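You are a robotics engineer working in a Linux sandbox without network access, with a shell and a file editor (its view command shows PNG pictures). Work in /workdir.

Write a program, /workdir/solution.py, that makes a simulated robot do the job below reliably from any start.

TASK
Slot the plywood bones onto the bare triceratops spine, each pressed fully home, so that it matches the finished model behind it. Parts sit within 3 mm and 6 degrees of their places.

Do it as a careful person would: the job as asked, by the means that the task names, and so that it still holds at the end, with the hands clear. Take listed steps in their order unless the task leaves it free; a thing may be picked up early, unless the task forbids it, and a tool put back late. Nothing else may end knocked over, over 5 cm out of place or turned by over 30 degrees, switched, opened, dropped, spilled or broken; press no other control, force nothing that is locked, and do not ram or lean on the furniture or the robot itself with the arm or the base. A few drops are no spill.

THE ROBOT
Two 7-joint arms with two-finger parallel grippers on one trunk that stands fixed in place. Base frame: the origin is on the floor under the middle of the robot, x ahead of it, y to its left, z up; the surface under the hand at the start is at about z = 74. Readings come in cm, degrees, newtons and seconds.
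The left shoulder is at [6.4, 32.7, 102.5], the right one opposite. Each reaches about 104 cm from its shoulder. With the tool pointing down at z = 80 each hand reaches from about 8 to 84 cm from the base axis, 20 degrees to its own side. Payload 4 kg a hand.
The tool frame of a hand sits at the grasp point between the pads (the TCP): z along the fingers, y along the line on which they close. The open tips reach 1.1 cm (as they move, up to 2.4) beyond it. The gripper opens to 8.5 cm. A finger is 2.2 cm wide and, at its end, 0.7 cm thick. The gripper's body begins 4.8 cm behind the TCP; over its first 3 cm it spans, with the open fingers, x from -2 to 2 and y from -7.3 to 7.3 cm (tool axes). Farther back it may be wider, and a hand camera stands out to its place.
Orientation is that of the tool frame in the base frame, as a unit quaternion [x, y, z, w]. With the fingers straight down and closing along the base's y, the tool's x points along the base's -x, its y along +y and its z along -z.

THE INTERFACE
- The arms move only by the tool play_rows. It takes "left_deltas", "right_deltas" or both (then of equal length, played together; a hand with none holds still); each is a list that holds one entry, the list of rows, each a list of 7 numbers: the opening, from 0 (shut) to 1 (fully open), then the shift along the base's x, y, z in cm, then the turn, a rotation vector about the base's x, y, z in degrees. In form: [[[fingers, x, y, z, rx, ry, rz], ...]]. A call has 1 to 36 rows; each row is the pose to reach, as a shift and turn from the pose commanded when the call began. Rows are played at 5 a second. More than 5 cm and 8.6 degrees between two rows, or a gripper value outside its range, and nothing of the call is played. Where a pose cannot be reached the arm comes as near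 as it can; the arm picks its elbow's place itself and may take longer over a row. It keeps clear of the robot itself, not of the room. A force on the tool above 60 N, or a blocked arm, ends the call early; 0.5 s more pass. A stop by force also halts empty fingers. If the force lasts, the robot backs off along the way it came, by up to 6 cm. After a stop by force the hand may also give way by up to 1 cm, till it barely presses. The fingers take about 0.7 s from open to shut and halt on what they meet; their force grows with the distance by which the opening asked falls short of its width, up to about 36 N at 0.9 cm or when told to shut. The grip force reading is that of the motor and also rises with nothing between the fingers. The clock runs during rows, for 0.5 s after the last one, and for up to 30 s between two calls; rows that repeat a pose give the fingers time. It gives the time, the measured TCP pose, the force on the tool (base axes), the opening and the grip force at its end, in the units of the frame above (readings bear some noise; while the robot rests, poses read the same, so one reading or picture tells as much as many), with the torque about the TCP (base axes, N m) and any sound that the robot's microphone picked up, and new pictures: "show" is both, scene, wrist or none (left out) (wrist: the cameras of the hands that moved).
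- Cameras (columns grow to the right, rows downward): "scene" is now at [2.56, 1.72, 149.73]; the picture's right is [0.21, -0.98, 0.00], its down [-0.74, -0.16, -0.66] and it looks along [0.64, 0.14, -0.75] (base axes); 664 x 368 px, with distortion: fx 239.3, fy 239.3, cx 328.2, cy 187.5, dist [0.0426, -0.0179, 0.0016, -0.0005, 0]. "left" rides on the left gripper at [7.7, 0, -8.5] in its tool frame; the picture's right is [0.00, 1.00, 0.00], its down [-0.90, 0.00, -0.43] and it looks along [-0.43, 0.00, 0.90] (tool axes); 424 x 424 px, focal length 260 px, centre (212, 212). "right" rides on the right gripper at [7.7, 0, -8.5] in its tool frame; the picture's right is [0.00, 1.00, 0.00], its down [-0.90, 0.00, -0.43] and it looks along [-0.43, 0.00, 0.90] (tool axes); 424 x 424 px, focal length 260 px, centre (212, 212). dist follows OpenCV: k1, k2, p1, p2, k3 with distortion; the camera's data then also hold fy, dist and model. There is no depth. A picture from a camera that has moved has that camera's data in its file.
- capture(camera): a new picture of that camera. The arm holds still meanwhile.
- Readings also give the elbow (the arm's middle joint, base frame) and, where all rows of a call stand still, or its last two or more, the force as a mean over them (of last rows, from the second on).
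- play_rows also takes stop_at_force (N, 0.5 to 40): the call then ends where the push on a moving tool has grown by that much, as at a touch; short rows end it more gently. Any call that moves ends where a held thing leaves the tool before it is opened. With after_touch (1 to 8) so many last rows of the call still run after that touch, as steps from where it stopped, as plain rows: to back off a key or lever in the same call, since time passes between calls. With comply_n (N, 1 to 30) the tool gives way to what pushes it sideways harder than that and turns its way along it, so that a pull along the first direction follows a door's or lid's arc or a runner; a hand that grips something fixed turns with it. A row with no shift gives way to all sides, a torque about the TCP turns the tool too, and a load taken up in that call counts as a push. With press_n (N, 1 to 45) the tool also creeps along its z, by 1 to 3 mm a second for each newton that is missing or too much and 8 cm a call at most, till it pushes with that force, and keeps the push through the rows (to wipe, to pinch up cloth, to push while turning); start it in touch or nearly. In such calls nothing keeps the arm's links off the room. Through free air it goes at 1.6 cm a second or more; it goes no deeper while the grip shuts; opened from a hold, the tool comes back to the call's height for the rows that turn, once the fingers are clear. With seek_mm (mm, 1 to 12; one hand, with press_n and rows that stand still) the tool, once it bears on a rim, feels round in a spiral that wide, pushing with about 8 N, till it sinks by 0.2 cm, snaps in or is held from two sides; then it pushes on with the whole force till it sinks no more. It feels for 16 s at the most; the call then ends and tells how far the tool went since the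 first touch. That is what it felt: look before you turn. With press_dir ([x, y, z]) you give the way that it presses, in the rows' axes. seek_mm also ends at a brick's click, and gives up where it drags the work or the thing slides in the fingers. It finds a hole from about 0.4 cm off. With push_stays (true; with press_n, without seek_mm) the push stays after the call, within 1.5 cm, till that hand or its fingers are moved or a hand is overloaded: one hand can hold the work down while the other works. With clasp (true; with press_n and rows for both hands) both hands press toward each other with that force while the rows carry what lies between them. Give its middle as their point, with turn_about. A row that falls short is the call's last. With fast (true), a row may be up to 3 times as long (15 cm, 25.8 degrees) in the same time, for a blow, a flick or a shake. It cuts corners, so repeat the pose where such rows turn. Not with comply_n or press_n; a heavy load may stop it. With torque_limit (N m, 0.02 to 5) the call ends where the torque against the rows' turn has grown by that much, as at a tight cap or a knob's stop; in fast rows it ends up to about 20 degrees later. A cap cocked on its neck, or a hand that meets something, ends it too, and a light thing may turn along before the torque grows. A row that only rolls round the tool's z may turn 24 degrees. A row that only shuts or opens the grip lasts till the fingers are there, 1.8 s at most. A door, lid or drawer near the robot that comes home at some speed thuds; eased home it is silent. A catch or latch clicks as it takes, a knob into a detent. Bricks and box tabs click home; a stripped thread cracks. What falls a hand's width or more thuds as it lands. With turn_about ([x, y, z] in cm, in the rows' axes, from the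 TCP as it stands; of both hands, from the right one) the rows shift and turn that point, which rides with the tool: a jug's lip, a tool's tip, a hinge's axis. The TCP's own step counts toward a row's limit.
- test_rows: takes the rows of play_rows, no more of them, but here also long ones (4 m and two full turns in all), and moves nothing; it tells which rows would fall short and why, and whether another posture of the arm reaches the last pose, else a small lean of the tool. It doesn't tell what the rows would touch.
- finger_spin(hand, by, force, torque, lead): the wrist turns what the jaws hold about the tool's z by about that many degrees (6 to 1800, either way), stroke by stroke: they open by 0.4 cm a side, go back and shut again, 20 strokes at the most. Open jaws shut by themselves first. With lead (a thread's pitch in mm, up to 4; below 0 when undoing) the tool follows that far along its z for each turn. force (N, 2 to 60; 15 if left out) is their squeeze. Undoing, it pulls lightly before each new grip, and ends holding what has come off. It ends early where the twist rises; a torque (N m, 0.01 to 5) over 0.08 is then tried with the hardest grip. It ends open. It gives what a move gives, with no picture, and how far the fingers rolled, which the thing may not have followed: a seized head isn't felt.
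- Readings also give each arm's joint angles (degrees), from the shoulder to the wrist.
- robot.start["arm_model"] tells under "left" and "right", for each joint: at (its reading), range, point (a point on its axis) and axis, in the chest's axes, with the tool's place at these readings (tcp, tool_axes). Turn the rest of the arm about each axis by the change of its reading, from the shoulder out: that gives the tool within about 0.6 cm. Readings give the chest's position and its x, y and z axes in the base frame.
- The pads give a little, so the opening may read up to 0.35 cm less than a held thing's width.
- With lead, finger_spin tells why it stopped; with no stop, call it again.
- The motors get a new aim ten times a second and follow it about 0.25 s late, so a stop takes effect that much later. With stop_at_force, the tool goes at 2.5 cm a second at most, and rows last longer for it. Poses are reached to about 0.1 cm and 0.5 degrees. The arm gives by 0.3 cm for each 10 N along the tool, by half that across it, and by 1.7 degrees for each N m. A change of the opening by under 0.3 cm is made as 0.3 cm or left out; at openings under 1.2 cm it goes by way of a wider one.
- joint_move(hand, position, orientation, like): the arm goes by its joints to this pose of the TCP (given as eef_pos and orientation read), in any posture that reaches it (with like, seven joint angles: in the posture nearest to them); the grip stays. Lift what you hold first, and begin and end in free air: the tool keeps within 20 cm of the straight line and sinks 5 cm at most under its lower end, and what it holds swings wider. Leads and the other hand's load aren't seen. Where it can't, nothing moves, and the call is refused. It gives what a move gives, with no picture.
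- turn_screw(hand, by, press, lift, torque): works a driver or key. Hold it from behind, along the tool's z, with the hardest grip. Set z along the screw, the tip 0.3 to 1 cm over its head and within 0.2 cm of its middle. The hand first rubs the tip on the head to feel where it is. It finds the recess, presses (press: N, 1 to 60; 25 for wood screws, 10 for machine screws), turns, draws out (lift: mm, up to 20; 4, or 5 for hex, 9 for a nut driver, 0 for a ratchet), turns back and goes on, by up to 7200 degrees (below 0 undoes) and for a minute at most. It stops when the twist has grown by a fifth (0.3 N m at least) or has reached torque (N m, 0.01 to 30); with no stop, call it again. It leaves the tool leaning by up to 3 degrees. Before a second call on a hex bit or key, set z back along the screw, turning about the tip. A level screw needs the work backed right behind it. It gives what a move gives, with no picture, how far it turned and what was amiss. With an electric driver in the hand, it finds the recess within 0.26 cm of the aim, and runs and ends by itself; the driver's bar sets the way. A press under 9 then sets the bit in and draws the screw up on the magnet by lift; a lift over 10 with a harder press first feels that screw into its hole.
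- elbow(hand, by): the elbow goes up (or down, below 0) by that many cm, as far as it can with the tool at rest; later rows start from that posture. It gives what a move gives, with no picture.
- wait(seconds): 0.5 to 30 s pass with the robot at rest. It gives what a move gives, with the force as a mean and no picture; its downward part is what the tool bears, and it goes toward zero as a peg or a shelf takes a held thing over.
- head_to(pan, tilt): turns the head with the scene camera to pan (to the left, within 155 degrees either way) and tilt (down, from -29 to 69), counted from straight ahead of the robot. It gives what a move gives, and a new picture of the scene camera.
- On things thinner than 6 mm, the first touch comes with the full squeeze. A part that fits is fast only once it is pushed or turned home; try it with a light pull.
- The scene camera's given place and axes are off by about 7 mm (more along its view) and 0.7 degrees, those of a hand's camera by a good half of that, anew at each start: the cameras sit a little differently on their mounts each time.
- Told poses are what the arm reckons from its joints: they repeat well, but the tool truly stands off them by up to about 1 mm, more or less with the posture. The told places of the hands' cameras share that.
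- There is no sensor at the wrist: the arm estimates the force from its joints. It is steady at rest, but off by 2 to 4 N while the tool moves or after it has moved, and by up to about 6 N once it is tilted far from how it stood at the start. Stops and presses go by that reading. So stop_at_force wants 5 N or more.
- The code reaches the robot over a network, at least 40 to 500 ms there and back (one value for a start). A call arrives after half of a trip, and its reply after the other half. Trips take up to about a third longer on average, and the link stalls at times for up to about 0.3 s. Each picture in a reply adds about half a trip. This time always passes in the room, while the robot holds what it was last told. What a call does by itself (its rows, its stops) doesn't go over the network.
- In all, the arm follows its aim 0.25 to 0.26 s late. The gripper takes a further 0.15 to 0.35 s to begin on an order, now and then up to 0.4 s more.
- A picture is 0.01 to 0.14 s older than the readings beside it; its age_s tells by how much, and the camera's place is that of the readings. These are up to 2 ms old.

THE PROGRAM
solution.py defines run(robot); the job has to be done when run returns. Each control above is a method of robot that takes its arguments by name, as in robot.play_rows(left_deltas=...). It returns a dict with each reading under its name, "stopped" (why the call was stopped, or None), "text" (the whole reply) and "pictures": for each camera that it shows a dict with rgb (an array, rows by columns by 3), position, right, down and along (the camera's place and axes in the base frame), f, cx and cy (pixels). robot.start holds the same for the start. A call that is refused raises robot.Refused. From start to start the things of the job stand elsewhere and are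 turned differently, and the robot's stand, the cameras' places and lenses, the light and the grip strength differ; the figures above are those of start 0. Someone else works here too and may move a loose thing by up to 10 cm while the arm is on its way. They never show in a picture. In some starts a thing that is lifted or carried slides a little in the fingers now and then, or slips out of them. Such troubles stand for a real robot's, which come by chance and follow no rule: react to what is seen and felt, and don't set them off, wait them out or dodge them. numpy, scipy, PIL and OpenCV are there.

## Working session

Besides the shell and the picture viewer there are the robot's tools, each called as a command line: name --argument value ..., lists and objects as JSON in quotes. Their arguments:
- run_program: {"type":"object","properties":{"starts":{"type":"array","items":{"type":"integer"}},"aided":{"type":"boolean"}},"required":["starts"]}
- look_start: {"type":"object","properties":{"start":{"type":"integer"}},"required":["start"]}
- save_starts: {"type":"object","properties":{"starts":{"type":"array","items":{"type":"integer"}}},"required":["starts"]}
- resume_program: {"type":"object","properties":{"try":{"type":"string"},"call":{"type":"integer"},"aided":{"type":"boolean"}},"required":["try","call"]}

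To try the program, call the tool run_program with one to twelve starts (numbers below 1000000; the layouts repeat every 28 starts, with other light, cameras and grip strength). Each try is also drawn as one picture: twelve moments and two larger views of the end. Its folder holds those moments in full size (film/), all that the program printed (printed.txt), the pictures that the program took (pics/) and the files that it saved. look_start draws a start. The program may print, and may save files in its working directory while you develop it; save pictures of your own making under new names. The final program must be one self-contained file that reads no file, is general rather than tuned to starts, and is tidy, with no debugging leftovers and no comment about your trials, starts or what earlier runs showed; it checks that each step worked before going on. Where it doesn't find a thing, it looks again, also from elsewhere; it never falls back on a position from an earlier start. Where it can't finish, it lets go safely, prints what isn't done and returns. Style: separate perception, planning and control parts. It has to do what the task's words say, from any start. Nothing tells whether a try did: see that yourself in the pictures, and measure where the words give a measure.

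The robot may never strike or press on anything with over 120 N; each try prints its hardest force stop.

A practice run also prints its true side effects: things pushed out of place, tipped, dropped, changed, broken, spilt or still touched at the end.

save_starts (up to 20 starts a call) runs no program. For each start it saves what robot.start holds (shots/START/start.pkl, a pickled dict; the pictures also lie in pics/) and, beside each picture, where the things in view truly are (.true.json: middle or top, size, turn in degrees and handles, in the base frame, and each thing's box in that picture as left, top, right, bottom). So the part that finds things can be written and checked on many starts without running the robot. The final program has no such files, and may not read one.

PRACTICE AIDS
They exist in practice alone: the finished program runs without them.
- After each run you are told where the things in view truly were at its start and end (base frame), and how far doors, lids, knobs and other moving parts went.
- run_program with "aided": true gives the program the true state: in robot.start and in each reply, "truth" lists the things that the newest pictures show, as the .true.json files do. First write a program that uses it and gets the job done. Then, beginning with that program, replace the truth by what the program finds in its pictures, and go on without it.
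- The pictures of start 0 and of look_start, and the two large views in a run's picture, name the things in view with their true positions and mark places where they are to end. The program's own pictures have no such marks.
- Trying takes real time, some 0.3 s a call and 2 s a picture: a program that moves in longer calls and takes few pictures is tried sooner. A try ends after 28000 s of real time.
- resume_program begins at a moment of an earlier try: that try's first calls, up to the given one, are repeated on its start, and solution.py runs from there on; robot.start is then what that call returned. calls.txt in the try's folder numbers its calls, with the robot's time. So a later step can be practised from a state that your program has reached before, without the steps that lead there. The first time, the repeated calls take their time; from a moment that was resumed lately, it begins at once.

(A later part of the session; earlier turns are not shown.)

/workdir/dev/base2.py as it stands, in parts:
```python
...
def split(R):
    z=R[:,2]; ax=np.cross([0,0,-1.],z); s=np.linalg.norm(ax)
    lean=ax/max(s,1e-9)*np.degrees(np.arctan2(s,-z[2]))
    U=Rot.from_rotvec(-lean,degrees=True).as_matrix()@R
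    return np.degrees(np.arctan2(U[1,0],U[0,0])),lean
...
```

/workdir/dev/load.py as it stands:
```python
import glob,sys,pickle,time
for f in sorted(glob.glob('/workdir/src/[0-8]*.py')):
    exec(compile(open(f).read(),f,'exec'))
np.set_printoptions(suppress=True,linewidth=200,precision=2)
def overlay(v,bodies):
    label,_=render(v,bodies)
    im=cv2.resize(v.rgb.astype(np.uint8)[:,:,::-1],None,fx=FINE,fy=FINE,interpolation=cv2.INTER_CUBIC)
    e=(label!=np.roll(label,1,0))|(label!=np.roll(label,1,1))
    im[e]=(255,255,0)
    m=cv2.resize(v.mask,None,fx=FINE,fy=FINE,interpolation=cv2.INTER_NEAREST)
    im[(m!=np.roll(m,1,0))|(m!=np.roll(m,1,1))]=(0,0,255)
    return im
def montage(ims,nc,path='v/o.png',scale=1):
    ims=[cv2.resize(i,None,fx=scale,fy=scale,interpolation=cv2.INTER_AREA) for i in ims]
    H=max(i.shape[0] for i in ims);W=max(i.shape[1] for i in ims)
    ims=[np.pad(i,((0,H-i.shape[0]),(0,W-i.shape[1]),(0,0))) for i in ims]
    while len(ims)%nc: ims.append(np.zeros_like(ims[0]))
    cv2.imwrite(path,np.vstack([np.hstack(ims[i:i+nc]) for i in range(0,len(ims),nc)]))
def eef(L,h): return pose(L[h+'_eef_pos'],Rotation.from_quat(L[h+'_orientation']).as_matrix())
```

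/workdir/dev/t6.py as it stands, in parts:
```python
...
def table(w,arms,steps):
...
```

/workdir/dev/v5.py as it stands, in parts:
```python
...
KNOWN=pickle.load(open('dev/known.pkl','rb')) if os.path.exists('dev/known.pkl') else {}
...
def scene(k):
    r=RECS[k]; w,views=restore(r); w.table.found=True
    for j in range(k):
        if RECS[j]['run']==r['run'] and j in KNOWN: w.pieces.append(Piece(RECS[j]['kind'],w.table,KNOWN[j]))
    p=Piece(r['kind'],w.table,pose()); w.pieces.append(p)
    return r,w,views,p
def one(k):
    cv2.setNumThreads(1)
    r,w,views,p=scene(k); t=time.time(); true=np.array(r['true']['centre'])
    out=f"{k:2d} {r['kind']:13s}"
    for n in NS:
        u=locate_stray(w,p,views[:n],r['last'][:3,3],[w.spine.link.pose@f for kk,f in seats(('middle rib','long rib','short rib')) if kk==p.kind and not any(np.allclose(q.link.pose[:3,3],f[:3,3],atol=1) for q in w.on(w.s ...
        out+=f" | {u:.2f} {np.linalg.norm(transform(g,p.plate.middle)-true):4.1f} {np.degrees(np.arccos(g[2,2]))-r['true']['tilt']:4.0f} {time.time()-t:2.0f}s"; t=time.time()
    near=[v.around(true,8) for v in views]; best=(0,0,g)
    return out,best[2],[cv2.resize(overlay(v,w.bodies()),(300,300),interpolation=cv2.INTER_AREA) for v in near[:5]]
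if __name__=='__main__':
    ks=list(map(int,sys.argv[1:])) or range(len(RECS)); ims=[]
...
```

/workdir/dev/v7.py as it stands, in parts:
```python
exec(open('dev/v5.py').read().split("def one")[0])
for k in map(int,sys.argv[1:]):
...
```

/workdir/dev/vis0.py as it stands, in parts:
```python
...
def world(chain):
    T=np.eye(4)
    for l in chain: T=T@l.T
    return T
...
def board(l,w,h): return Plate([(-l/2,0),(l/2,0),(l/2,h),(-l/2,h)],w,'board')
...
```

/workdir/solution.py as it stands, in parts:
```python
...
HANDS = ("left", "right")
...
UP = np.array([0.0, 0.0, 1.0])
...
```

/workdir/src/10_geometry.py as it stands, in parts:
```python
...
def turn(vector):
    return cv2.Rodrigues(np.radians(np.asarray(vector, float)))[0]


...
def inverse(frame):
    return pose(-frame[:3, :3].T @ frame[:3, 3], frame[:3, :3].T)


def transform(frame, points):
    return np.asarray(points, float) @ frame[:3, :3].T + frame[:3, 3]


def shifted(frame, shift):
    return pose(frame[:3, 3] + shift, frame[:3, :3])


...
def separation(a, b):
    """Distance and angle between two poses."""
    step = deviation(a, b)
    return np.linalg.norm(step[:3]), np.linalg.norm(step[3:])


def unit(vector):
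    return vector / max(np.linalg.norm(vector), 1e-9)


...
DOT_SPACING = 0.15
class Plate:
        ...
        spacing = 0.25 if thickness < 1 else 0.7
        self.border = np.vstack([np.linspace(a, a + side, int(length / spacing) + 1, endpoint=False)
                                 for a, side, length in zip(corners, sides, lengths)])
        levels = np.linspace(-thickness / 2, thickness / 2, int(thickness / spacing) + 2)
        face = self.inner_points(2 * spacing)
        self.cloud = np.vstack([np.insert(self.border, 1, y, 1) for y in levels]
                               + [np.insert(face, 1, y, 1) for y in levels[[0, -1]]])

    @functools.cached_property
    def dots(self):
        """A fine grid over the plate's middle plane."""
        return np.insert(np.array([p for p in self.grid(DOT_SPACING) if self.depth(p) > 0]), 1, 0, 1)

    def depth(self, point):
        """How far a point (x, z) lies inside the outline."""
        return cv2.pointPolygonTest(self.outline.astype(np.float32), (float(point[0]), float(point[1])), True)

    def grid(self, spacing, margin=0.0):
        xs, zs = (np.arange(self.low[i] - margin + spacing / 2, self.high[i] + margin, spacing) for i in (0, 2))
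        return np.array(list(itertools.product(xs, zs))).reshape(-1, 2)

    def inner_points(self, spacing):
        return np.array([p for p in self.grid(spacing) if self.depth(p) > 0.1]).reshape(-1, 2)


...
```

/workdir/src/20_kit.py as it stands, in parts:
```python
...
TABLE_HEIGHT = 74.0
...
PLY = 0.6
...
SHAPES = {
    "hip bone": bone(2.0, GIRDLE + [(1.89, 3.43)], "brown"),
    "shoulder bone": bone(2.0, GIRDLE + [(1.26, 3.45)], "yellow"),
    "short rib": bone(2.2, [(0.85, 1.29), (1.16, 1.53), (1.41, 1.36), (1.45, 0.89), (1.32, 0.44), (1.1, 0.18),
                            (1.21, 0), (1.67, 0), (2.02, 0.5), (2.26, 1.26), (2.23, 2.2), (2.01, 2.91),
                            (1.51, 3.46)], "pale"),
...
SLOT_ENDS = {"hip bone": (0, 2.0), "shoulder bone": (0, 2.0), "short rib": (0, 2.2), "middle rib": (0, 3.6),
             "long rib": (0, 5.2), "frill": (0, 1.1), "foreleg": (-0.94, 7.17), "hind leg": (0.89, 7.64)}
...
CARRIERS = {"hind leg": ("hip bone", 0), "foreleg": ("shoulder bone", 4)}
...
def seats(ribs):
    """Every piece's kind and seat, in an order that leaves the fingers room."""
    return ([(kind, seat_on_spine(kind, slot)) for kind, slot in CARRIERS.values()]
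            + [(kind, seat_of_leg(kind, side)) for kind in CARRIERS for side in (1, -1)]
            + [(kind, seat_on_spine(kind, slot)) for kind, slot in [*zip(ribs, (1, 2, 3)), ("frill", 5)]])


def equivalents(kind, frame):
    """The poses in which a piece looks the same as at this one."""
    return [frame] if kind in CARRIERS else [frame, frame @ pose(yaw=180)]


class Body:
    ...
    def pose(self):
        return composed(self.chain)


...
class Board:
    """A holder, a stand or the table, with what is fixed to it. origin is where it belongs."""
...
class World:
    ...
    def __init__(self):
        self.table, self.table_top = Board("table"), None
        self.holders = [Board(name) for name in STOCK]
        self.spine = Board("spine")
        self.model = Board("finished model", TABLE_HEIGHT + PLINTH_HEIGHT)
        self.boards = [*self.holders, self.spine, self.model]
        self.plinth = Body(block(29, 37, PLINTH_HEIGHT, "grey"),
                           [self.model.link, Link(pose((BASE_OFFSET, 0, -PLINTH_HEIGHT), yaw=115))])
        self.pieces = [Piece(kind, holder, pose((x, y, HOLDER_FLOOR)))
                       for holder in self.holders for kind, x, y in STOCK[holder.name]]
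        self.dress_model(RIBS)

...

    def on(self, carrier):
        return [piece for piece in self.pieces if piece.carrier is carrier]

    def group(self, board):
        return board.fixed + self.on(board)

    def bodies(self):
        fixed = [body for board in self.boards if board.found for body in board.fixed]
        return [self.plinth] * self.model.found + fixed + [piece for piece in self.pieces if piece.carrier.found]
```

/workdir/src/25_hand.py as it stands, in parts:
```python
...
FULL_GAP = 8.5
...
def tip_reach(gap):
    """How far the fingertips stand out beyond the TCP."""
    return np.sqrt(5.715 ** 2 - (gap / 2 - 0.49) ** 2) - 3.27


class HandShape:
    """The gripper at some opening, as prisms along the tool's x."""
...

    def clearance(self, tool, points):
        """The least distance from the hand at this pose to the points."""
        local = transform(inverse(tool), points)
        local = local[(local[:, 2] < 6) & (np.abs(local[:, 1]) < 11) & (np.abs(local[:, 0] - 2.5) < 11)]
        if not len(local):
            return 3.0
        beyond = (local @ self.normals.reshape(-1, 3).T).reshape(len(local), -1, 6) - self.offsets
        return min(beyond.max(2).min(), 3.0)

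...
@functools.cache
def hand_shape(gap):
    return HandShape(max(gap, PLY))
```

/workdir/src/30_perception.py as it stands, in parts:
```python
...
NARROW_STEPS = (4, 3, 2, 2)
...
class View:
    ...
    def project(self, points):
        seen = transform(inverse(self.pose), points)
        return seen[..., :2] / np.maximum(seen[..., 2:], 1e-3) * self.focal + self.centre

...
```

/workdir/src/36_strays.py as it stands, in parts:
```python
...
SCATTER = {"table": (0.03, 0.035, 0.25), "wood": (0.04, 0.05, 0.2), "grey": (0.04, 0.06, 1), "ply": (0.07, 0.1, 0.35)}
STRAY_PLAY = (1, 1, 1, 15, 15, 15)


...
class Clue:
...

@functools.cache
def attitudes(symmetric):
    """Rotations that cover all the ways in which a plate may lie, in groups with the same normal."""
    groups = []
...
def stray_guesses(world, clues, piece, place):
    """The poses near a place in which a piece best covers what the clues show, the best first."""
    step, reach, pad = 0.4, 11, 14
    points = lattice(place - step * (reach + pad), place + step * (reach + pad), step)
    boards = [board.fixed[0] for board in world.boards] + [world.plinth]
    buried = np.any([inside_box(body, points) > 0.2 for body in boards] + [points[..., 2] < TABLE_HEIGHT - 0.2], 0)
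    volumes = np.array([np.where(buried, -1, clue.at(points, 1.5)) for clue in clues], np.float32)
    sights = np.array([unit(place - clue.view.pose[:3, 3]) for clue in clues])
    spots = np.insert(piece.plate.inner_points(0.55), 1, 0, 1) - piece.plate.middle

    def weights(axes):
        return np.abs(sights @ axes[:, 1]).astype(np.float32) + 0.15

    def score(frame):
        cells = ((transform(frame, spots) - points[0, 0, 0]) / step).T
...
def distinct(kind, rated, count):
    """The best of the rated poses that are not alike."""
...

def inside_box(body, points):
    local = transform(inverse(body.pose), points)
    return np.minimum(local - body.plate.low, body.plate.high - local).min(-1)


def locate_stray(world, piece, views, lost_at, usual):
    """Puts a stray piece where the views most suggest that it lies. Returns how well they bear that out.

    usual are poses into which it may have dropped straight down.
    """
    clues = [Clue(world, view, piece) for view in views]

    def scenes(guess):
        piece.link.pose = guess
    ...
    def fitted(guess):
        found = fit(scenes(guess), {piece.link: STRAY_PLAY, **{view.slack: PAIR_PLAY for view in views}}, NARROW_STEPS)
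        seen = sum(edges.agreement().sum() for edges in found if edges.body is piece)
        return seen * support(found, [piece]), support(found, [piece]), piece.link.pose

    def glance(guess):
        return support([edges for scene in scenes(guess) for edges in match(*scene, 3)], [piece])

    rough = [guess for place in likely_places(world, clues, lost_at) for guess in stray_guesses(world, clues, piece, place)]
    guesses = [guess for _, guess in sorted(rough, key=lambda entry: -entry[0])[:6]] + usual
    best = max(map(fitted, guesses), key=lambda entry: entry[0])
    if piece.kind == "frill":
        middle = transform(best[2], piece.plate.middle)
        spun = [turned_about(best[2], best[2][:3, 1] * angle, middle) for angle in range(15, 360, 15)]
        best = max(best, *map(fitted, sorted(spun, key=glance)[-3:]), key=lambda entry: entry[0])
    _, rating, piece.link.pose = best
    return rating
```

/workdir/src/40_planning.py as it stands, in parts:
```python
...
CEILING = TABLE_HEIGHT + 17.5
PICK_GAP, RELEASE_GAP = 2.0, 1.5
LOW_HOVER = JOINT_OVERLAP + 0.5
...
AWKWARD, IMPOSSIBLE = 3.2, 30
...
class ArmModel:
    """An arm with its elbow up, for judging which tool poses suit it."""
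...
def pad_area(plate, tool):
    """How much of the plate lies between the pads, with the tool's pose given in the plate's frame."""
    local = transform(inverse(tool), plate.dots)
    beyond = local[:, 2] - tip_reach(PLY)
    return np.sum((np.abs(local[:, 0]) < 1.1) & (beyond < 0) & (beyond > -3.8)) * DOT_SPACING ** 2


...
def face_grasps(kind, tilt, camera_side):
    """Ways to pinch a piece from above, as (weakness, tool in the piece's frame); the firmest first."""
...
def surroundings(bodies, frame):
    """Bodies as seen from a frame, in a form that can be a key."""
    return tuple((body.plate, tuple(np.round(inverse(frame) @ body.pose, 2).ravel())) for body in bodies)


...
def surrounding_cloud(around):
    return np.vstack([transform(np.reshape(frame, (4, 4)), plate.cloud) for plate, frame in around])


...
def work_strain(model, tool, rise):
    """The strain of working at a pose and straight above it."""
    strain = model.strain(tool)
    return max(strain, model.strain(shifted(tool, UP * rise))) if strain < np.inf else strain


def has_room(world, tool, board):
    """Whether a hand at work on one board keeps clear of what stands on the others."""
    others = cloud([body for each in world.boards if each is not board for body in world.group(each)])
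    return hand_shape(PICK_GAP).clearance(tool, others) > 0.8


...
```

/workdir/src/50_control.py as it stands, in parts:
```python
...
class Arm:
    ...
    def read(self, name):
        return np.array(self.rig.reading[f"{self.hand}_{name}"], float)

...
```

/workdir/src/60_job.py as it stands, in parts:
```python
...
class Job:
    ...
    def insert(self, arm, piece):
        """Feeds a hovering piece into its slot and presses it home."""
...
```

```bash
cd /workdir && export OMP_NUM_THREADS=1 OPENBLAS_NUM_THREADS=1; python3 - <<'EOF'
s=open('src/36_strays.py').read()
s=s.replace("STRAY_PLAY = (1, 1, 1, 15, 15, 15)","STRAY_PLAY = (1, 1, 1, 15, 15, 15)\nSTRAY_STEPS = (7, 5, 4, 3, 2, 2)")
s=s.replace("for view in views}}, NARROW_STEPS)","for view in views}}, STRAY_STEPS)")
s=s.replace('''    guesses = [guess for _, guess in sorted(rough, key=lambda entry: -entry[0])[:6]] + usual
    best = max(map(fitted, guesses), key=lambda entry: entry[0])
''','''    best = 0, 0, piece.link.pose
    for guess in distinct(piece.kind, rough, 7) + usual:
        if best[1] < 0.62:
            best = max(best, fitted(guess), key=lambda entry: entry[0])
''')
s=s.replace('''    if piece.kind == "frill":
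        middle''','''    if piece.kind == "frill" and 0.2 < best[1] < 0.62:
        middle''')
s=s[:s.index("def inside_box")]+s[s.index("def locate_stray"):]
s=s.replace('''    boards = [board.fixed[0] for board in world.boards] + [world.plinth]
    buried = np.any([inside_box(body, points) > 0.2 for body in boards] + [points[..., 2] < TABLE_HEIGHT - 0.2], 0)
''','''    buried = world.above_ground(points) < -0.2
''')
open('src/36_strays.py','w').write(s)

s=open('src/20_kit.py').read()
s=s.replace('''    def on(self, carrier):''','''    def ground(self):
        """The solid blocks on the table."""
        return [self.plinth] + [board.fixed[0] for board in self.boards]

    def above_ground(self, points):
        """How far points lie outside the table and the blocks on it."""
        least = points[..., 2] - TABLE_HEIGHT
        for body in self.ground():
            local = transform(inverse(body.pose), points)
            least = np.minimum(least, np.maximum(body.plate.low - local, local - body.plate.high).max(-1))
        return least

    def on(self, carrier):''')
s=s.replace('''        self.table, self.table_top = Board("table"), None
''','''        self.table, self.table_top = Board("table"), None
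        self.table.found = True
''')
open('src/20_kit.py','w').write(s)

s=open('src/10_geometry.py').read()
s=s.replace('''    def depth(self, point):
        """How far a point (x, z) lies inside the outline."""''','''    @functools.cached_property
    def depth_map(self):
        xs, zs = (np.arange(self.low[i] - 1, self.high[i] + 1, 0.1) for i in (0, 2))
        return np.array([[self.depth((x, z)) for z in zs] for x in xs])

    def distances(self, points):
        """How far points lie outside the plate; exact within a centimetre of it."""
        cells = np.round((points[..., ::2] - self.low[::2] + 1) / 0.1).astype(int).clip(0, np.array(self.depth_map.shape) - 1)
        return np.maximum(-self.depth_map[cells[..., 0], cells[..., 1]], np.abs(points[..., 1]) - self.thickness / 2)

    def depth(self, point):
        """How far a point (x, z) lies inside the outline."""''')
open('src/10_geometry.py','w').write(s)

s=open('src/25_hand.py').read()
s=s.replace('''    def clearance(self, tool, points):''','''    @functools.cached_property
    def cloud(self):
        """Points along the edges."""
        pairs = [pair for i in range(4) for pair in ((i, (i + 1) % 4), (i + 4, (i + 1) % 4 + 4), (i, i + 4))]
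        return np.vstack([np.linspace(a, b, int(np.linalg.norm(b - a) / (0.5 - 0.08 * min(a[2], b[2], 0))) + 2)
                          for corners in self.corners for a, b in corners[pairs]])

    def clearance(self, tool, points):''')
s=s.replace('''@functools.cache
def hand_shape(gap):
    return HandShape(max(gap, PLY))''','''def hand_shape(gap):
    return HAND_SHAPES(round(max(float(gap), PLY), 1))


HAND_SHAPES = functools.cache(HandShape)''')
s=s.replace('''        local = transform(inverse(tool), points)
        local = local[''','''        local = transform(inverse(tool), points).reshape(-1, 3)
        local = local[''')
open('src/25_hand.py','w').write(s)
EOF
cat > src/45_regrasping.py <<'EOF'
# ======================================================================================
# Planning for a piece that lies loose: picking it up and passing it from hand to hand
# ======================================================================================

PLATE_NORMAL = np.array([0.0, 1.0, 0.0])
HAND_OVER_COST = 1.5


class Grasp:
    """The tool's pose in a piece's frame, and the width between the pads."""

    def __init__(self, tool, width=PLY, weakness=0.0):
        self.tool, self.width, self.weakness = tool, width, weakness
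        self.gap = min(width + PICK_GAP - PLY, FULL_GAP)


def tool_at(tip, forward, closing, width):
    return pose(tip - tip_reach(width) * forward, np.array([np.cross(closing, forward), closing, forward]).T)


def edge_contact(along, aside, half):
    """Where pads of that half width meet an outline from both sides, and how badly they sit."""
    def extremes(width):
        return np.array([along[np.abs(aside) < width].min(), along[np.abs(aside) < width].max()])

    ends = extremes(half)
    touches = [aside[(np.abs(aside) < half) & (np.abs(along - end) < 0.07)] for end in ends]
    skew = max(max(map(min, touches)) - min(map(max, touches)), 0) / (ends[1] - ends[0] + 0.1)
    slope = np.abs(extremes(half + 0.4) - ends).max() / 0.4
    flaw = 3 * skew + 2 * slope + 0.4 * max(1 - max(map(np.ptp, touches)), 0)
    return ends, flaw if skew < 0.25 and slope < 0.45 else np.inf


@functools.cache
def all_grasps(kind):
    """Ways to hold a piece by its faces from any side, or by two edges."""
    plate, grasps = SHAPES[kind], []
    border = np.insert(np.linspace(plate.border, np.roll(plate.border, -1, 0), 3, endpoint=False).reshape(-1, 2), 1, 0, 1)
    for angle in range(0, 360, 10):
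        way = turn(PLATE_NORMAL * angle) @ UP
        side = np.cross(PLATE_NORMAL, way)
        along, across = border @ way, border @ side
        for offset in np.arange(across.min() + 0.3, across.max() - 0.2, 0.5):
            ends, flaw = edge_contact(along, across - offset, 1.1)
            for depth in (1.2, 2.2, 3.3) * (angle % 20 == 0):
                tool = tool_at(offset * side + (ends[0] + depth) * way, way, PLATE_NORMAL, PLY)
                area = pad_area(plate, tool)
                grasps += [Grasp(tool @ pose(yaw=roll), PLY, 2 * max(1 - area / 3.5, 0) ** 2) for roll in (0, 180) if area > 1]
            narrow_ends, narrow_flaw = edge_contact(along, across - offset, 0.4)
            width = ends[1] - ends[0]
            if flaw == np.inf or not 1.2 < width < FULL_GAP - 1.2:
                continue
            leans = range(-60, 61, 15) if narrow_flaw < np.inf and np.abs(narrow_ends - ends).max() < 0.2 else [0]
            for face, lean, beyond in itertools.product((1, -1), leans, (1.0, 0.4, 0, -0.2)):
                forward = turn(way * lean) @ (face * PLATE_NORMAL)
                corner = 1.1 * np.sign(lean) * unit(face * PLATE_NORMAL - forward * (face * forward[1]))
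                tip = offset * side + ends.mean() * way + face * (PLY / 2 + beyond) * PLATE_NORMAL
                tip += -abs(np.sign(lean)) * np.sign(lean) * corner * min(abs(lean) / 30, 1)
                tip -= face * PLATE_NORMAL * (face * tip[1] + 1.1 * abs(np.sin(np.radians(lean))) - PLY / 2 - beyond)
                weakness = flaw + abs(offset - plate.dots.mean(0) @ side) / 10 + (lean / (30 + 40 * max(beyond, 0))) ** 2 \
                    + 0.2 * (beyond < 0.2) + 0.8 * (beyond < 0)
                grasps.append(Grasp(tool_at(tip, forward, way, width), width, weakness))
    return grasps


def seat_cost(world, arm, piece, grasp, seat):
    """How hard it is to seat a piece with that grasp, and the pose in which to do so."""
    local = transform(inverse(grasp.tool), piece.plate.dots)
    pads = piece.plate.dots[(np.abs(local[:, 0]) < 1.1) & (np.abs(local[:, 2] - tip_reach(PLY) + 1.9) < 1.9)]
    tilt = np.degrees(np.arccos(np.clip(-grasp.tool[2, 2], -1, 1)))
    if grasp.width > PLY or tilt > 52 or len(pads) * DOT_SPACING ** 2 < 0.6:
        return np.inf, seat
    lever = abs(pads[:, 0].mean() - SLOT_ENDS[piece.kind][0]) - (1.5 if piece.kind in CARRIERS else 0.2)
    if lever > (2.2 if piece.kind in CARRIERS else 1.0):
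        return np.inf, seat
    cost = (tilt / 22) ** 2 + tilt / 60 + 0.5 * max(lever, 0) + 3 * max(1 - len(pads) * DOT_SPACING ** 2 / 3, 0) ** 2
    options = [(np.inf, seat)]
    for end in equivalents(piece.kind, seat):
        seated = world.spine.link.pose @ end
        strain = work_strain(arm.model, seated @ grasp.tool, LOW_HOVER)
        if strain < np.inf:
            around = surrounding_cloud(surroundings(world.group(world.spine), seated))
            if hand_shape(RELEASE_GAP).clearance(grasp.tool, around) > 0.1 and has_room(world, seated @ grasp.tool, world.spine):
                options.append((cost + strain, end))
    return min(options, key=lambda option: option[0])


def seating_grasps(world, arm, piece, seat):
    """Grasps with which an arm can seat a piece, as (cost, grasp); the best first."""
    rated = []
    for tilt, side in itertools.product(range(-45, 46, 5), (1, -1)):
        arounds = [surrounding_cloud(surroundings(world.group(world.spine), world.spine.link.pose @ end))
                   for end in equivalents(piece.kind, seat)]
        roomy = (Grasp(tool) for _, tool in face_grasps(piece.kind, tilt, side)
                 if min(hand_shape(RELEASE_GAP).clearance(tool, around) for around in arounds) > 0.28)
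        rated += [(seat_cost(world, arm, piece, grasp, seat)[0], grasp) for grasp in itertools.islice(roomy, 1)]
    return sorted((entry for entry in rated if entry[0] < np.inf), key=lambda entry: entry[0])


def hands_fit(given, taken):
    """Whether one hand can come and take a piece, and the other then let go and leave."""
    if given.tool[:3, 2] @ taken.tool[:3, 2] > 0.55:
        return False
    for back, (moving, still) in itertools.product((0, 2, 4.5), ((taken, given), (given, taken))):
        tool = moving.tool @ pose((0, 0, -back))
        for gap in (moving.gap, moving.width)[:2 - bool(back)]:
            if hand_shape(still.width).clearance(still.tool, transform(tool, hand_shape(gap).cloud)) < 0.45:
                return False
    return True


def meeting(world, holds):
    """(strain, pose of the piece) at which the two (arm, grasp) can both hold it."""
    (_, left), (_, right) = sorted(holds, key=lambda hold: HANDS.index(hold[0].hand))
    across = unit(right.tool[:3, 2] - left.tool[:3, 2])
    forward = left.tool[:3, 2] + right.tool[:3, 2]
    forward = unit(forward if np.linalg.norm(forward) > 0.1 else np.cross(across, (1, 2, 3)))
    own = pose((left.tool[:3, 3] + right.tool[:3, 3]) / 2, np.array([forward, across, np.cross(forward, across)]).T)
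    nearest = np.clip(world.table_top[:, 0].min() + 24, 46, 54)
    best = np.inf, None
    for pitch, roll, yaw in itertools.product(range(-180, 180, 20), (0, -20, 20), (0, -25, 25)):
        frame = pose((nearest, 0, 0), turn(UP * yaw) @ turn((roll, 0, 0)) @ turn((0, pitch, 0))) @ inverse(own)
        if max((frame @ grasp.tool)[2, 2] for _, grasp in holds) < 0.2:
            lowest = min(frame[2, 3] - 8, *(hand_shape(grasp.gap).lowest(frame @ grasp.tool) for _, grasp in holds))
            frame = shifted(frame, UP * (CEILING + 0.5 - lowest))
            strain = (abs(roll) + abs(yaw)) / 200
            for (arm, grasp), back in itertools.product(holds, (0, 14)):
                strain += arm.model.strain(frame @ grasp.tool @ pose((0, 0, -back))) / 2 if strain < best[0] else 0
            if strain < best[0]:
                best = strain, frame
    return best


class Relay:
    """Finds the hand-overs after which some hand can seat a piece."""

    def __init__(self, world, arms, piece, seat):
        self.world, self.arms, self.piece, self.seat = world, arms, piece, seat
        self.finals = {arm: seating_grasps(world, arm, piece, seat) for arm in arms}

    def first_of(self, arm, held, options, limit):
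        """The cheapest of the (cost, grasp) that the other arm can take over: (cost, grasp, meeting)."""
        other, best, tried = self.arms[1 - self.arms.index(arm)], (limit, None, None), 0
        for cost, grasp in options:
            if cost + HAND_OVER_COST >= best[0] - 0.3 or tried == 6:
                break
            if hands_fit(held, grasp):
                strain, frame = meeting(self.world, ((arm, held), (other, grasp)))
                best, tried = min(best, (cost + HAND_OVER_COST + strain, grasp, frame), key=lambda entry: entry[0]), tried + 1
        return best

    def plan(self, arm, held, limit=IMPOSSIBLE, twice=True):
        """(cost, grasp for the other hand, where they meet); no grasp where this hand is to keep the piece."""
        other = self.arms[1 - self.arms.index(arm)]
        best = min(seat_cost(self.world, arm, self.piece, held, self.seat)[0], limit), None, None
        best = min(best, self.first_of(arm, held, self.finals[other], best[0]), key=lambda entry: entry[0])
        if twice and self.finals[arm] and best[0] > self.finals[arm][0][0] + 2 * HAND_OVER_COST + 1.5:
            wanted = self.finals[arm][0][1].tool[:3, 2]
            between = sorted(all_grasps(self.piece.kind),
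                             key=lambda grasp: grasp.weakness + sum(max(grasp.tool[:3, 2] @ way + 0.2, 0) for way in (wanted, held.tool[:3, 2])))
            usable = (grasp for grasp in between[:600:3] if hands_fit(held, grasp) and any(hands_fit(grasp, final) for _, final in self.finals[arm][:4]))
            options = [(grasp.weakness + self.first_of(other, grasp, self.finals[arm], best[0])[0], grasp)
                       for grasp in itertools.islice(usable, 6)]
            best = min(best, self.first_of(arm, held, sorted(options, key=lambda entry: entry[0]), best[0]), key=lambda entry: entry[0])
        return best


def sweep(shift, height):
    """The shifts along a move and a rise after it."""
    return np.vstack([np.linspace(0, shift, int(np.linalg.norm(shift) / 0.4) + 2),
                      np.linspace(shift, shift + UP * height, int(height / 0.4) + 2)])


class Clutter:
    """What stands around a loose piece."""

    def __init__(self, world, piece):
        self.world, self.piece, self.middle = world, piece, transform(piece.pose, piece.plate.middle)
        ground = world.ground()
        plywood, blocks = cloud([body for body in world.bodies() if body not in ground + [piece]]), cloud(ground)
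        self.plywood, self.blocks = (points[np.linalg.norm(points - self.middle, axis=1) < 38] for points in (plywood, blocks))
        self.own = cloud([piece])
        self.rise = max(self.plywood[:, 2].max(initial=TABLE_HEIGHT + 3), self.middle[2] + 3) - self.own[:, 2].min()
        self.rise = min(self.rise, CEILING - self.own[:, 2].min())

    def clear(self, gap, tool, shifts, also=()):
        """Whether the hand touches nothing at these shifts from a pose; its tips may rest on the ground."""
        shape = hand_shape(gap)
        if self.world.above_ground(transform(tool, shape.corners) + shifts[:, None, None]).min() < -0.06:
            return False
        return all(shape.clearance(shifted(tool, shift), points) > margin
                   for shift in shifts for points, margin in ((self.plywood, 0.2), (self.blocks, -0.06), *also))

    def exits(self):
        """Moves that free the piece for a rise, as (cost, shift); the best first."""
        frame, rated = self.piece.pose, []
        near = self.plywood[np.linalg.norm((self.plywood - self.middle)[:, :2], axis=1) < 17]
        ways = [turn(UP * side) @ (np.cos(slope), 0, np.sin(slope)) for side in range(0, 360, 20) for slope in (0.1, 0.5, 1.0)]
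        ways += [sign * axis for axis in frame[:3, :3].T for sign in (1, -1) if sign * axis[2] > 0.05]
        for shift in [np.zeros(3)] + [way * length for way in ways for length in (1.5, 3, 5.5, 9)]:
            shifts = sweep(shift, self.rise)
            close = near[np.linalg.norm(np.cross(near - self.middle - shift / 2, UP), axis=1) < 6 + np.linalg.norm(shift) / 2]
            room = self.piece.plate.distances(transform(inverse(frame), close - shifts[:, None])).min(1, initial=1)
            room = np.minimum(room, self.world.above_ground(self.own[::4] + shifts[:, None]).min(1))
            rubbing = np.clip(min(room[0], 0) - 0.06 - room, 0, None).sum() * 3
            rated.append((rubbing + np.clip(0.3 - room, 0, 0.3).sum() / 10 + np.linalg.norm(shift) / 15, shift))
        return sorted(rated, key=lambda entry: entry[0])


class Pickup:
    """A way to lift a loose piece: the tool comes down over entry, goes on to tool, and leaves by exit."""

    def __init__(self, arm, grasp, tool, entry, leave, cost):
        self.arm, self.grasp, self.tool, self.entry, self.leave, self.cost = arm, grasp, tool, entry, leave, cost


def plan_pickup(world, arms, piece, seat, failed):
    """The best way to lift a loose piece so that it can be seated, or None. failed are tool poses to shun."""
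    clutter, relay, frame = Clutter(world, piece), Relay(world, arms, piece, seat), piece.pose
    exits = [entry for entry in clutter.exits() if entry[0] < 4]
    direct = [(arm, grasp, cost) for arm in arms for cost, grasp in relay.finals[arm]]
    others = [(arm, grasp, grasp.weakness + HAND_OVER_COST + relay.finals[other][0][0] if relay.finals[other] else 6 + grasp.weakness)
              for arm, other in (arms, arms[::-1]) for grasp in all_grasps(piece.kind)]
    candidates = []
    for arm, grasp, cost in direct + others:
        tool = frame @ grasp.tool
        if tool[2, 2] < -0.3 and hand_shape(grasp.width).lowest(tool) > TABLE_HEIGHT - 0.06:
            own = work_strain(arm.model, tool, 3) + 1 + tool[2, 2] + 1.5 * sum(np.all(np.array(separation(tool, old)) < (1.5, 25)) for old in failed)
            candidates.append((own + cost, own, arm, grasp, tool))
    best, tried, still = None, 0, np.zeros((1, 3))
    for hope, own, arm, grasp, tool in sorted(candidates, key=lambda entry: entry[0]):
        if hope > (best.cost - 0.5 if best else IMPOSSIBLE) or tried == 12:
            break
        if not (clutter.clear(grasp.gap, tool, still) and clutter.clear(grasp.width, tool, still)):
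            continue

        def passable(gap, shift, also=()):
            return (work_strain(arm.model, shifted(tool, shift), 3) < np.inf
                    and clutter.clear(gap, tool, sweep(shift, clutter.rise + 2)[::2], also))
        entry = next((shift for shift in np.outer((2.5, 0, 5, 9), -tool[:3, 2]) if passable(grasp.gap, shift, [(clutter.own, 0.3)])), None)
        ways = exits[:5] + [(cost, shift) for cost, shift in exits[5:] if unit(shift) @ tool[:3, 2] < -0.75][:5]
        leave = entry is not None and next(((cost, shift) for cost, shift in ways if passable(grasp.width, shift)), None)
        if leave:
            tried, limit = tried + 1, best.cost if best else IMPOSSIBLE
            cost = own + grasp.weakness + leave[0]
            cost += relay.plan(arm, grasp, limit - cost, twice=tried < 4 or not best)[0]
            if cost < limit - 1e-6:
                best = Pickup(arm, grasp, tool, entry, leave[1], cost)
    return best
EOF
cat > dev/v8.py <<'EOF'
exec(open('dev/v5.py').read().split("def one")[0])
class A: pass
def setup(k):
    r,w,views,p=scene(k); p.link.pose=KNOWN[k]; w.pieces=[q for q in w.pieces if q is p or q.carrier is not w.table]
    st=pickle.load(open(f"runs/{r['run']}/log.pkl",'rb'))[0]; arms=[]
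    for h in HANDS: a=A(); a.hand=h; a.model=ArmModel(st,h); arms.append(a)
    seat=[f for kk,f in seats(('middle rib','long rib','short rib')) if kk==p.kind and not any(np.allclose(q.link.pose[:3,3],f[:3,3],atol=1) for q in w.on(w.spine))][0]
    return r,w,views,p,arms,seat
def desc(g): return f"{'face' if g.width==PLY else 'edge'} w{g.width:.1f} wk{g.weakness:.1f}"
def one(k):
    cv2.setNumThreads(1)
    r,w,views,p,arms,seat=setup(k); t=time.time()
    P=plan_pickup(w,arms,p,seat,[]); out=f"{k:2d} {r['kind']:13s} {time.time()-t:3.0f}s "
    im=np.zeros((250,250,3),np.uint8)
    v=views[min(1,len(views)-1)].around(transform(p.pose,p.plate.middle),10); im=overlay(v,[p])
    if P is None: return out+f"NONE exit {Clutter(w,p).exits()[0][0]:.1f}",cv2.resize(im,(250,250))
    out+=f"{P.arm.hand[0]} {P.cost:.1f} {desc(P.grasp)} lean {np.degrees(np.arccos(-P.tool[2,2])):.0f} in {np.linalg.norm(P.entry):.0f} out {P.leave.round(0)}"
    R=Relay(w,arms,p,seat); a,g=P.arm,P.grasp
    for i in range(3):
        c,n,f=R.plan(a,g)
        if n is None: out+=f" seat {c:.1f}"; break
        a,g=arms[1-arms.index(a)],n; out+=f" > {desc(g)}"
    for c in hand_shape(P.grasp.gap).corners[:2]:
        cv2.polylines(im,[cv2.convexHull(((v.project(transform(P.tool,c))+.5)*3).astype(np.int32))],True,(255,0,255),2)
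    im=cv2.resize(im,(250,250),interpolation=cv2.INTER_AREA); cv2.putText(im,str(k),(5,20),0,.7,(0,255,255),2)
    return out,im
if __name__=='__main__':
    ks=list(map(int,sys.argv[1:])) or sorted(KNOWN); ims=[]
    with Pool(2) as Q:
        for o,im in Q.imap(one,ks): print(o,flush=True); ims.append(im)
    montage(ims[:30],6)
EOF
python3 dev/v5.py 17 41 48 56 12 4 30; python3 - <<'EOF'
exec(open('dev/load.py').read())
for k in SHAPES:
    t=time.time(); G=all_grasps(k); print(k,len(G),sum(g.width>PLY for g in G),round(time.time()-t,1))
EOF
timeout 400 python3 dev/v8.py 0 1 6 18 19 24 28 43
```

```text
17 middle rib    | 0.68  0.1   -0 10s
41 short rib     | 0.79  0.1    0  5s
48 frill         | 0.73  0.1    0 26s
56 hind leg      | 0.23  2.1  -12 13s
12 frill         | 0.44  0.1   12 20s
 4 frill         | 0.66  0.1    1 13s
30 frill         | 0.67  0.1    0  6s
hip bone 5016 3672 0.4
shoulder bone 4722 3376 0.4
short rib 9744 8848 0.7
middle rib 10356 9320 0.8
long rib 7726 6464 0.6
frill 10744 9584 0.8
foreleg 7832 6480 0.6
hind leg 8340 6904 0.7
 0 hip bone        2s l 7.4 edge w7.2 wk0.3 lean 3 in 3 out [0. 0. 0.] > face w0.6 wk0.0 seat 5.5
 1 hind leg        4s r 5.1 face w0.6 wk0.0 lean 3 in 2 out [0. 0. 0.] > face w0.6 wk0.0 > face w0.6 wk0.0 seat 1.7
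 6 hind leg        3s r 2.1 edge w4.7 wk0.3 lean 2 in 2 out [0. 1. 1.] > face w0.6 wk0.0 seat 0.1
18 long rib       14s NONE exit 0.7
19 hind leg       13s NONE exit 3.0
24 hip bone        3s l 3.6 edge w7.2 wk0.1 lean 28 in 2 out [-1.  0.  1.] > face w0.6 wk0.0 > face w0.6 wk0.0 seat 0.1
28 middle rib      3s l 2.5 edge w5.3 wk0.4 lean 1 in 2 out [0. 0. 0.] > face w0.6 wk0.0 seat 0.5
43 hip bone        3s NONE exit 0.2
```

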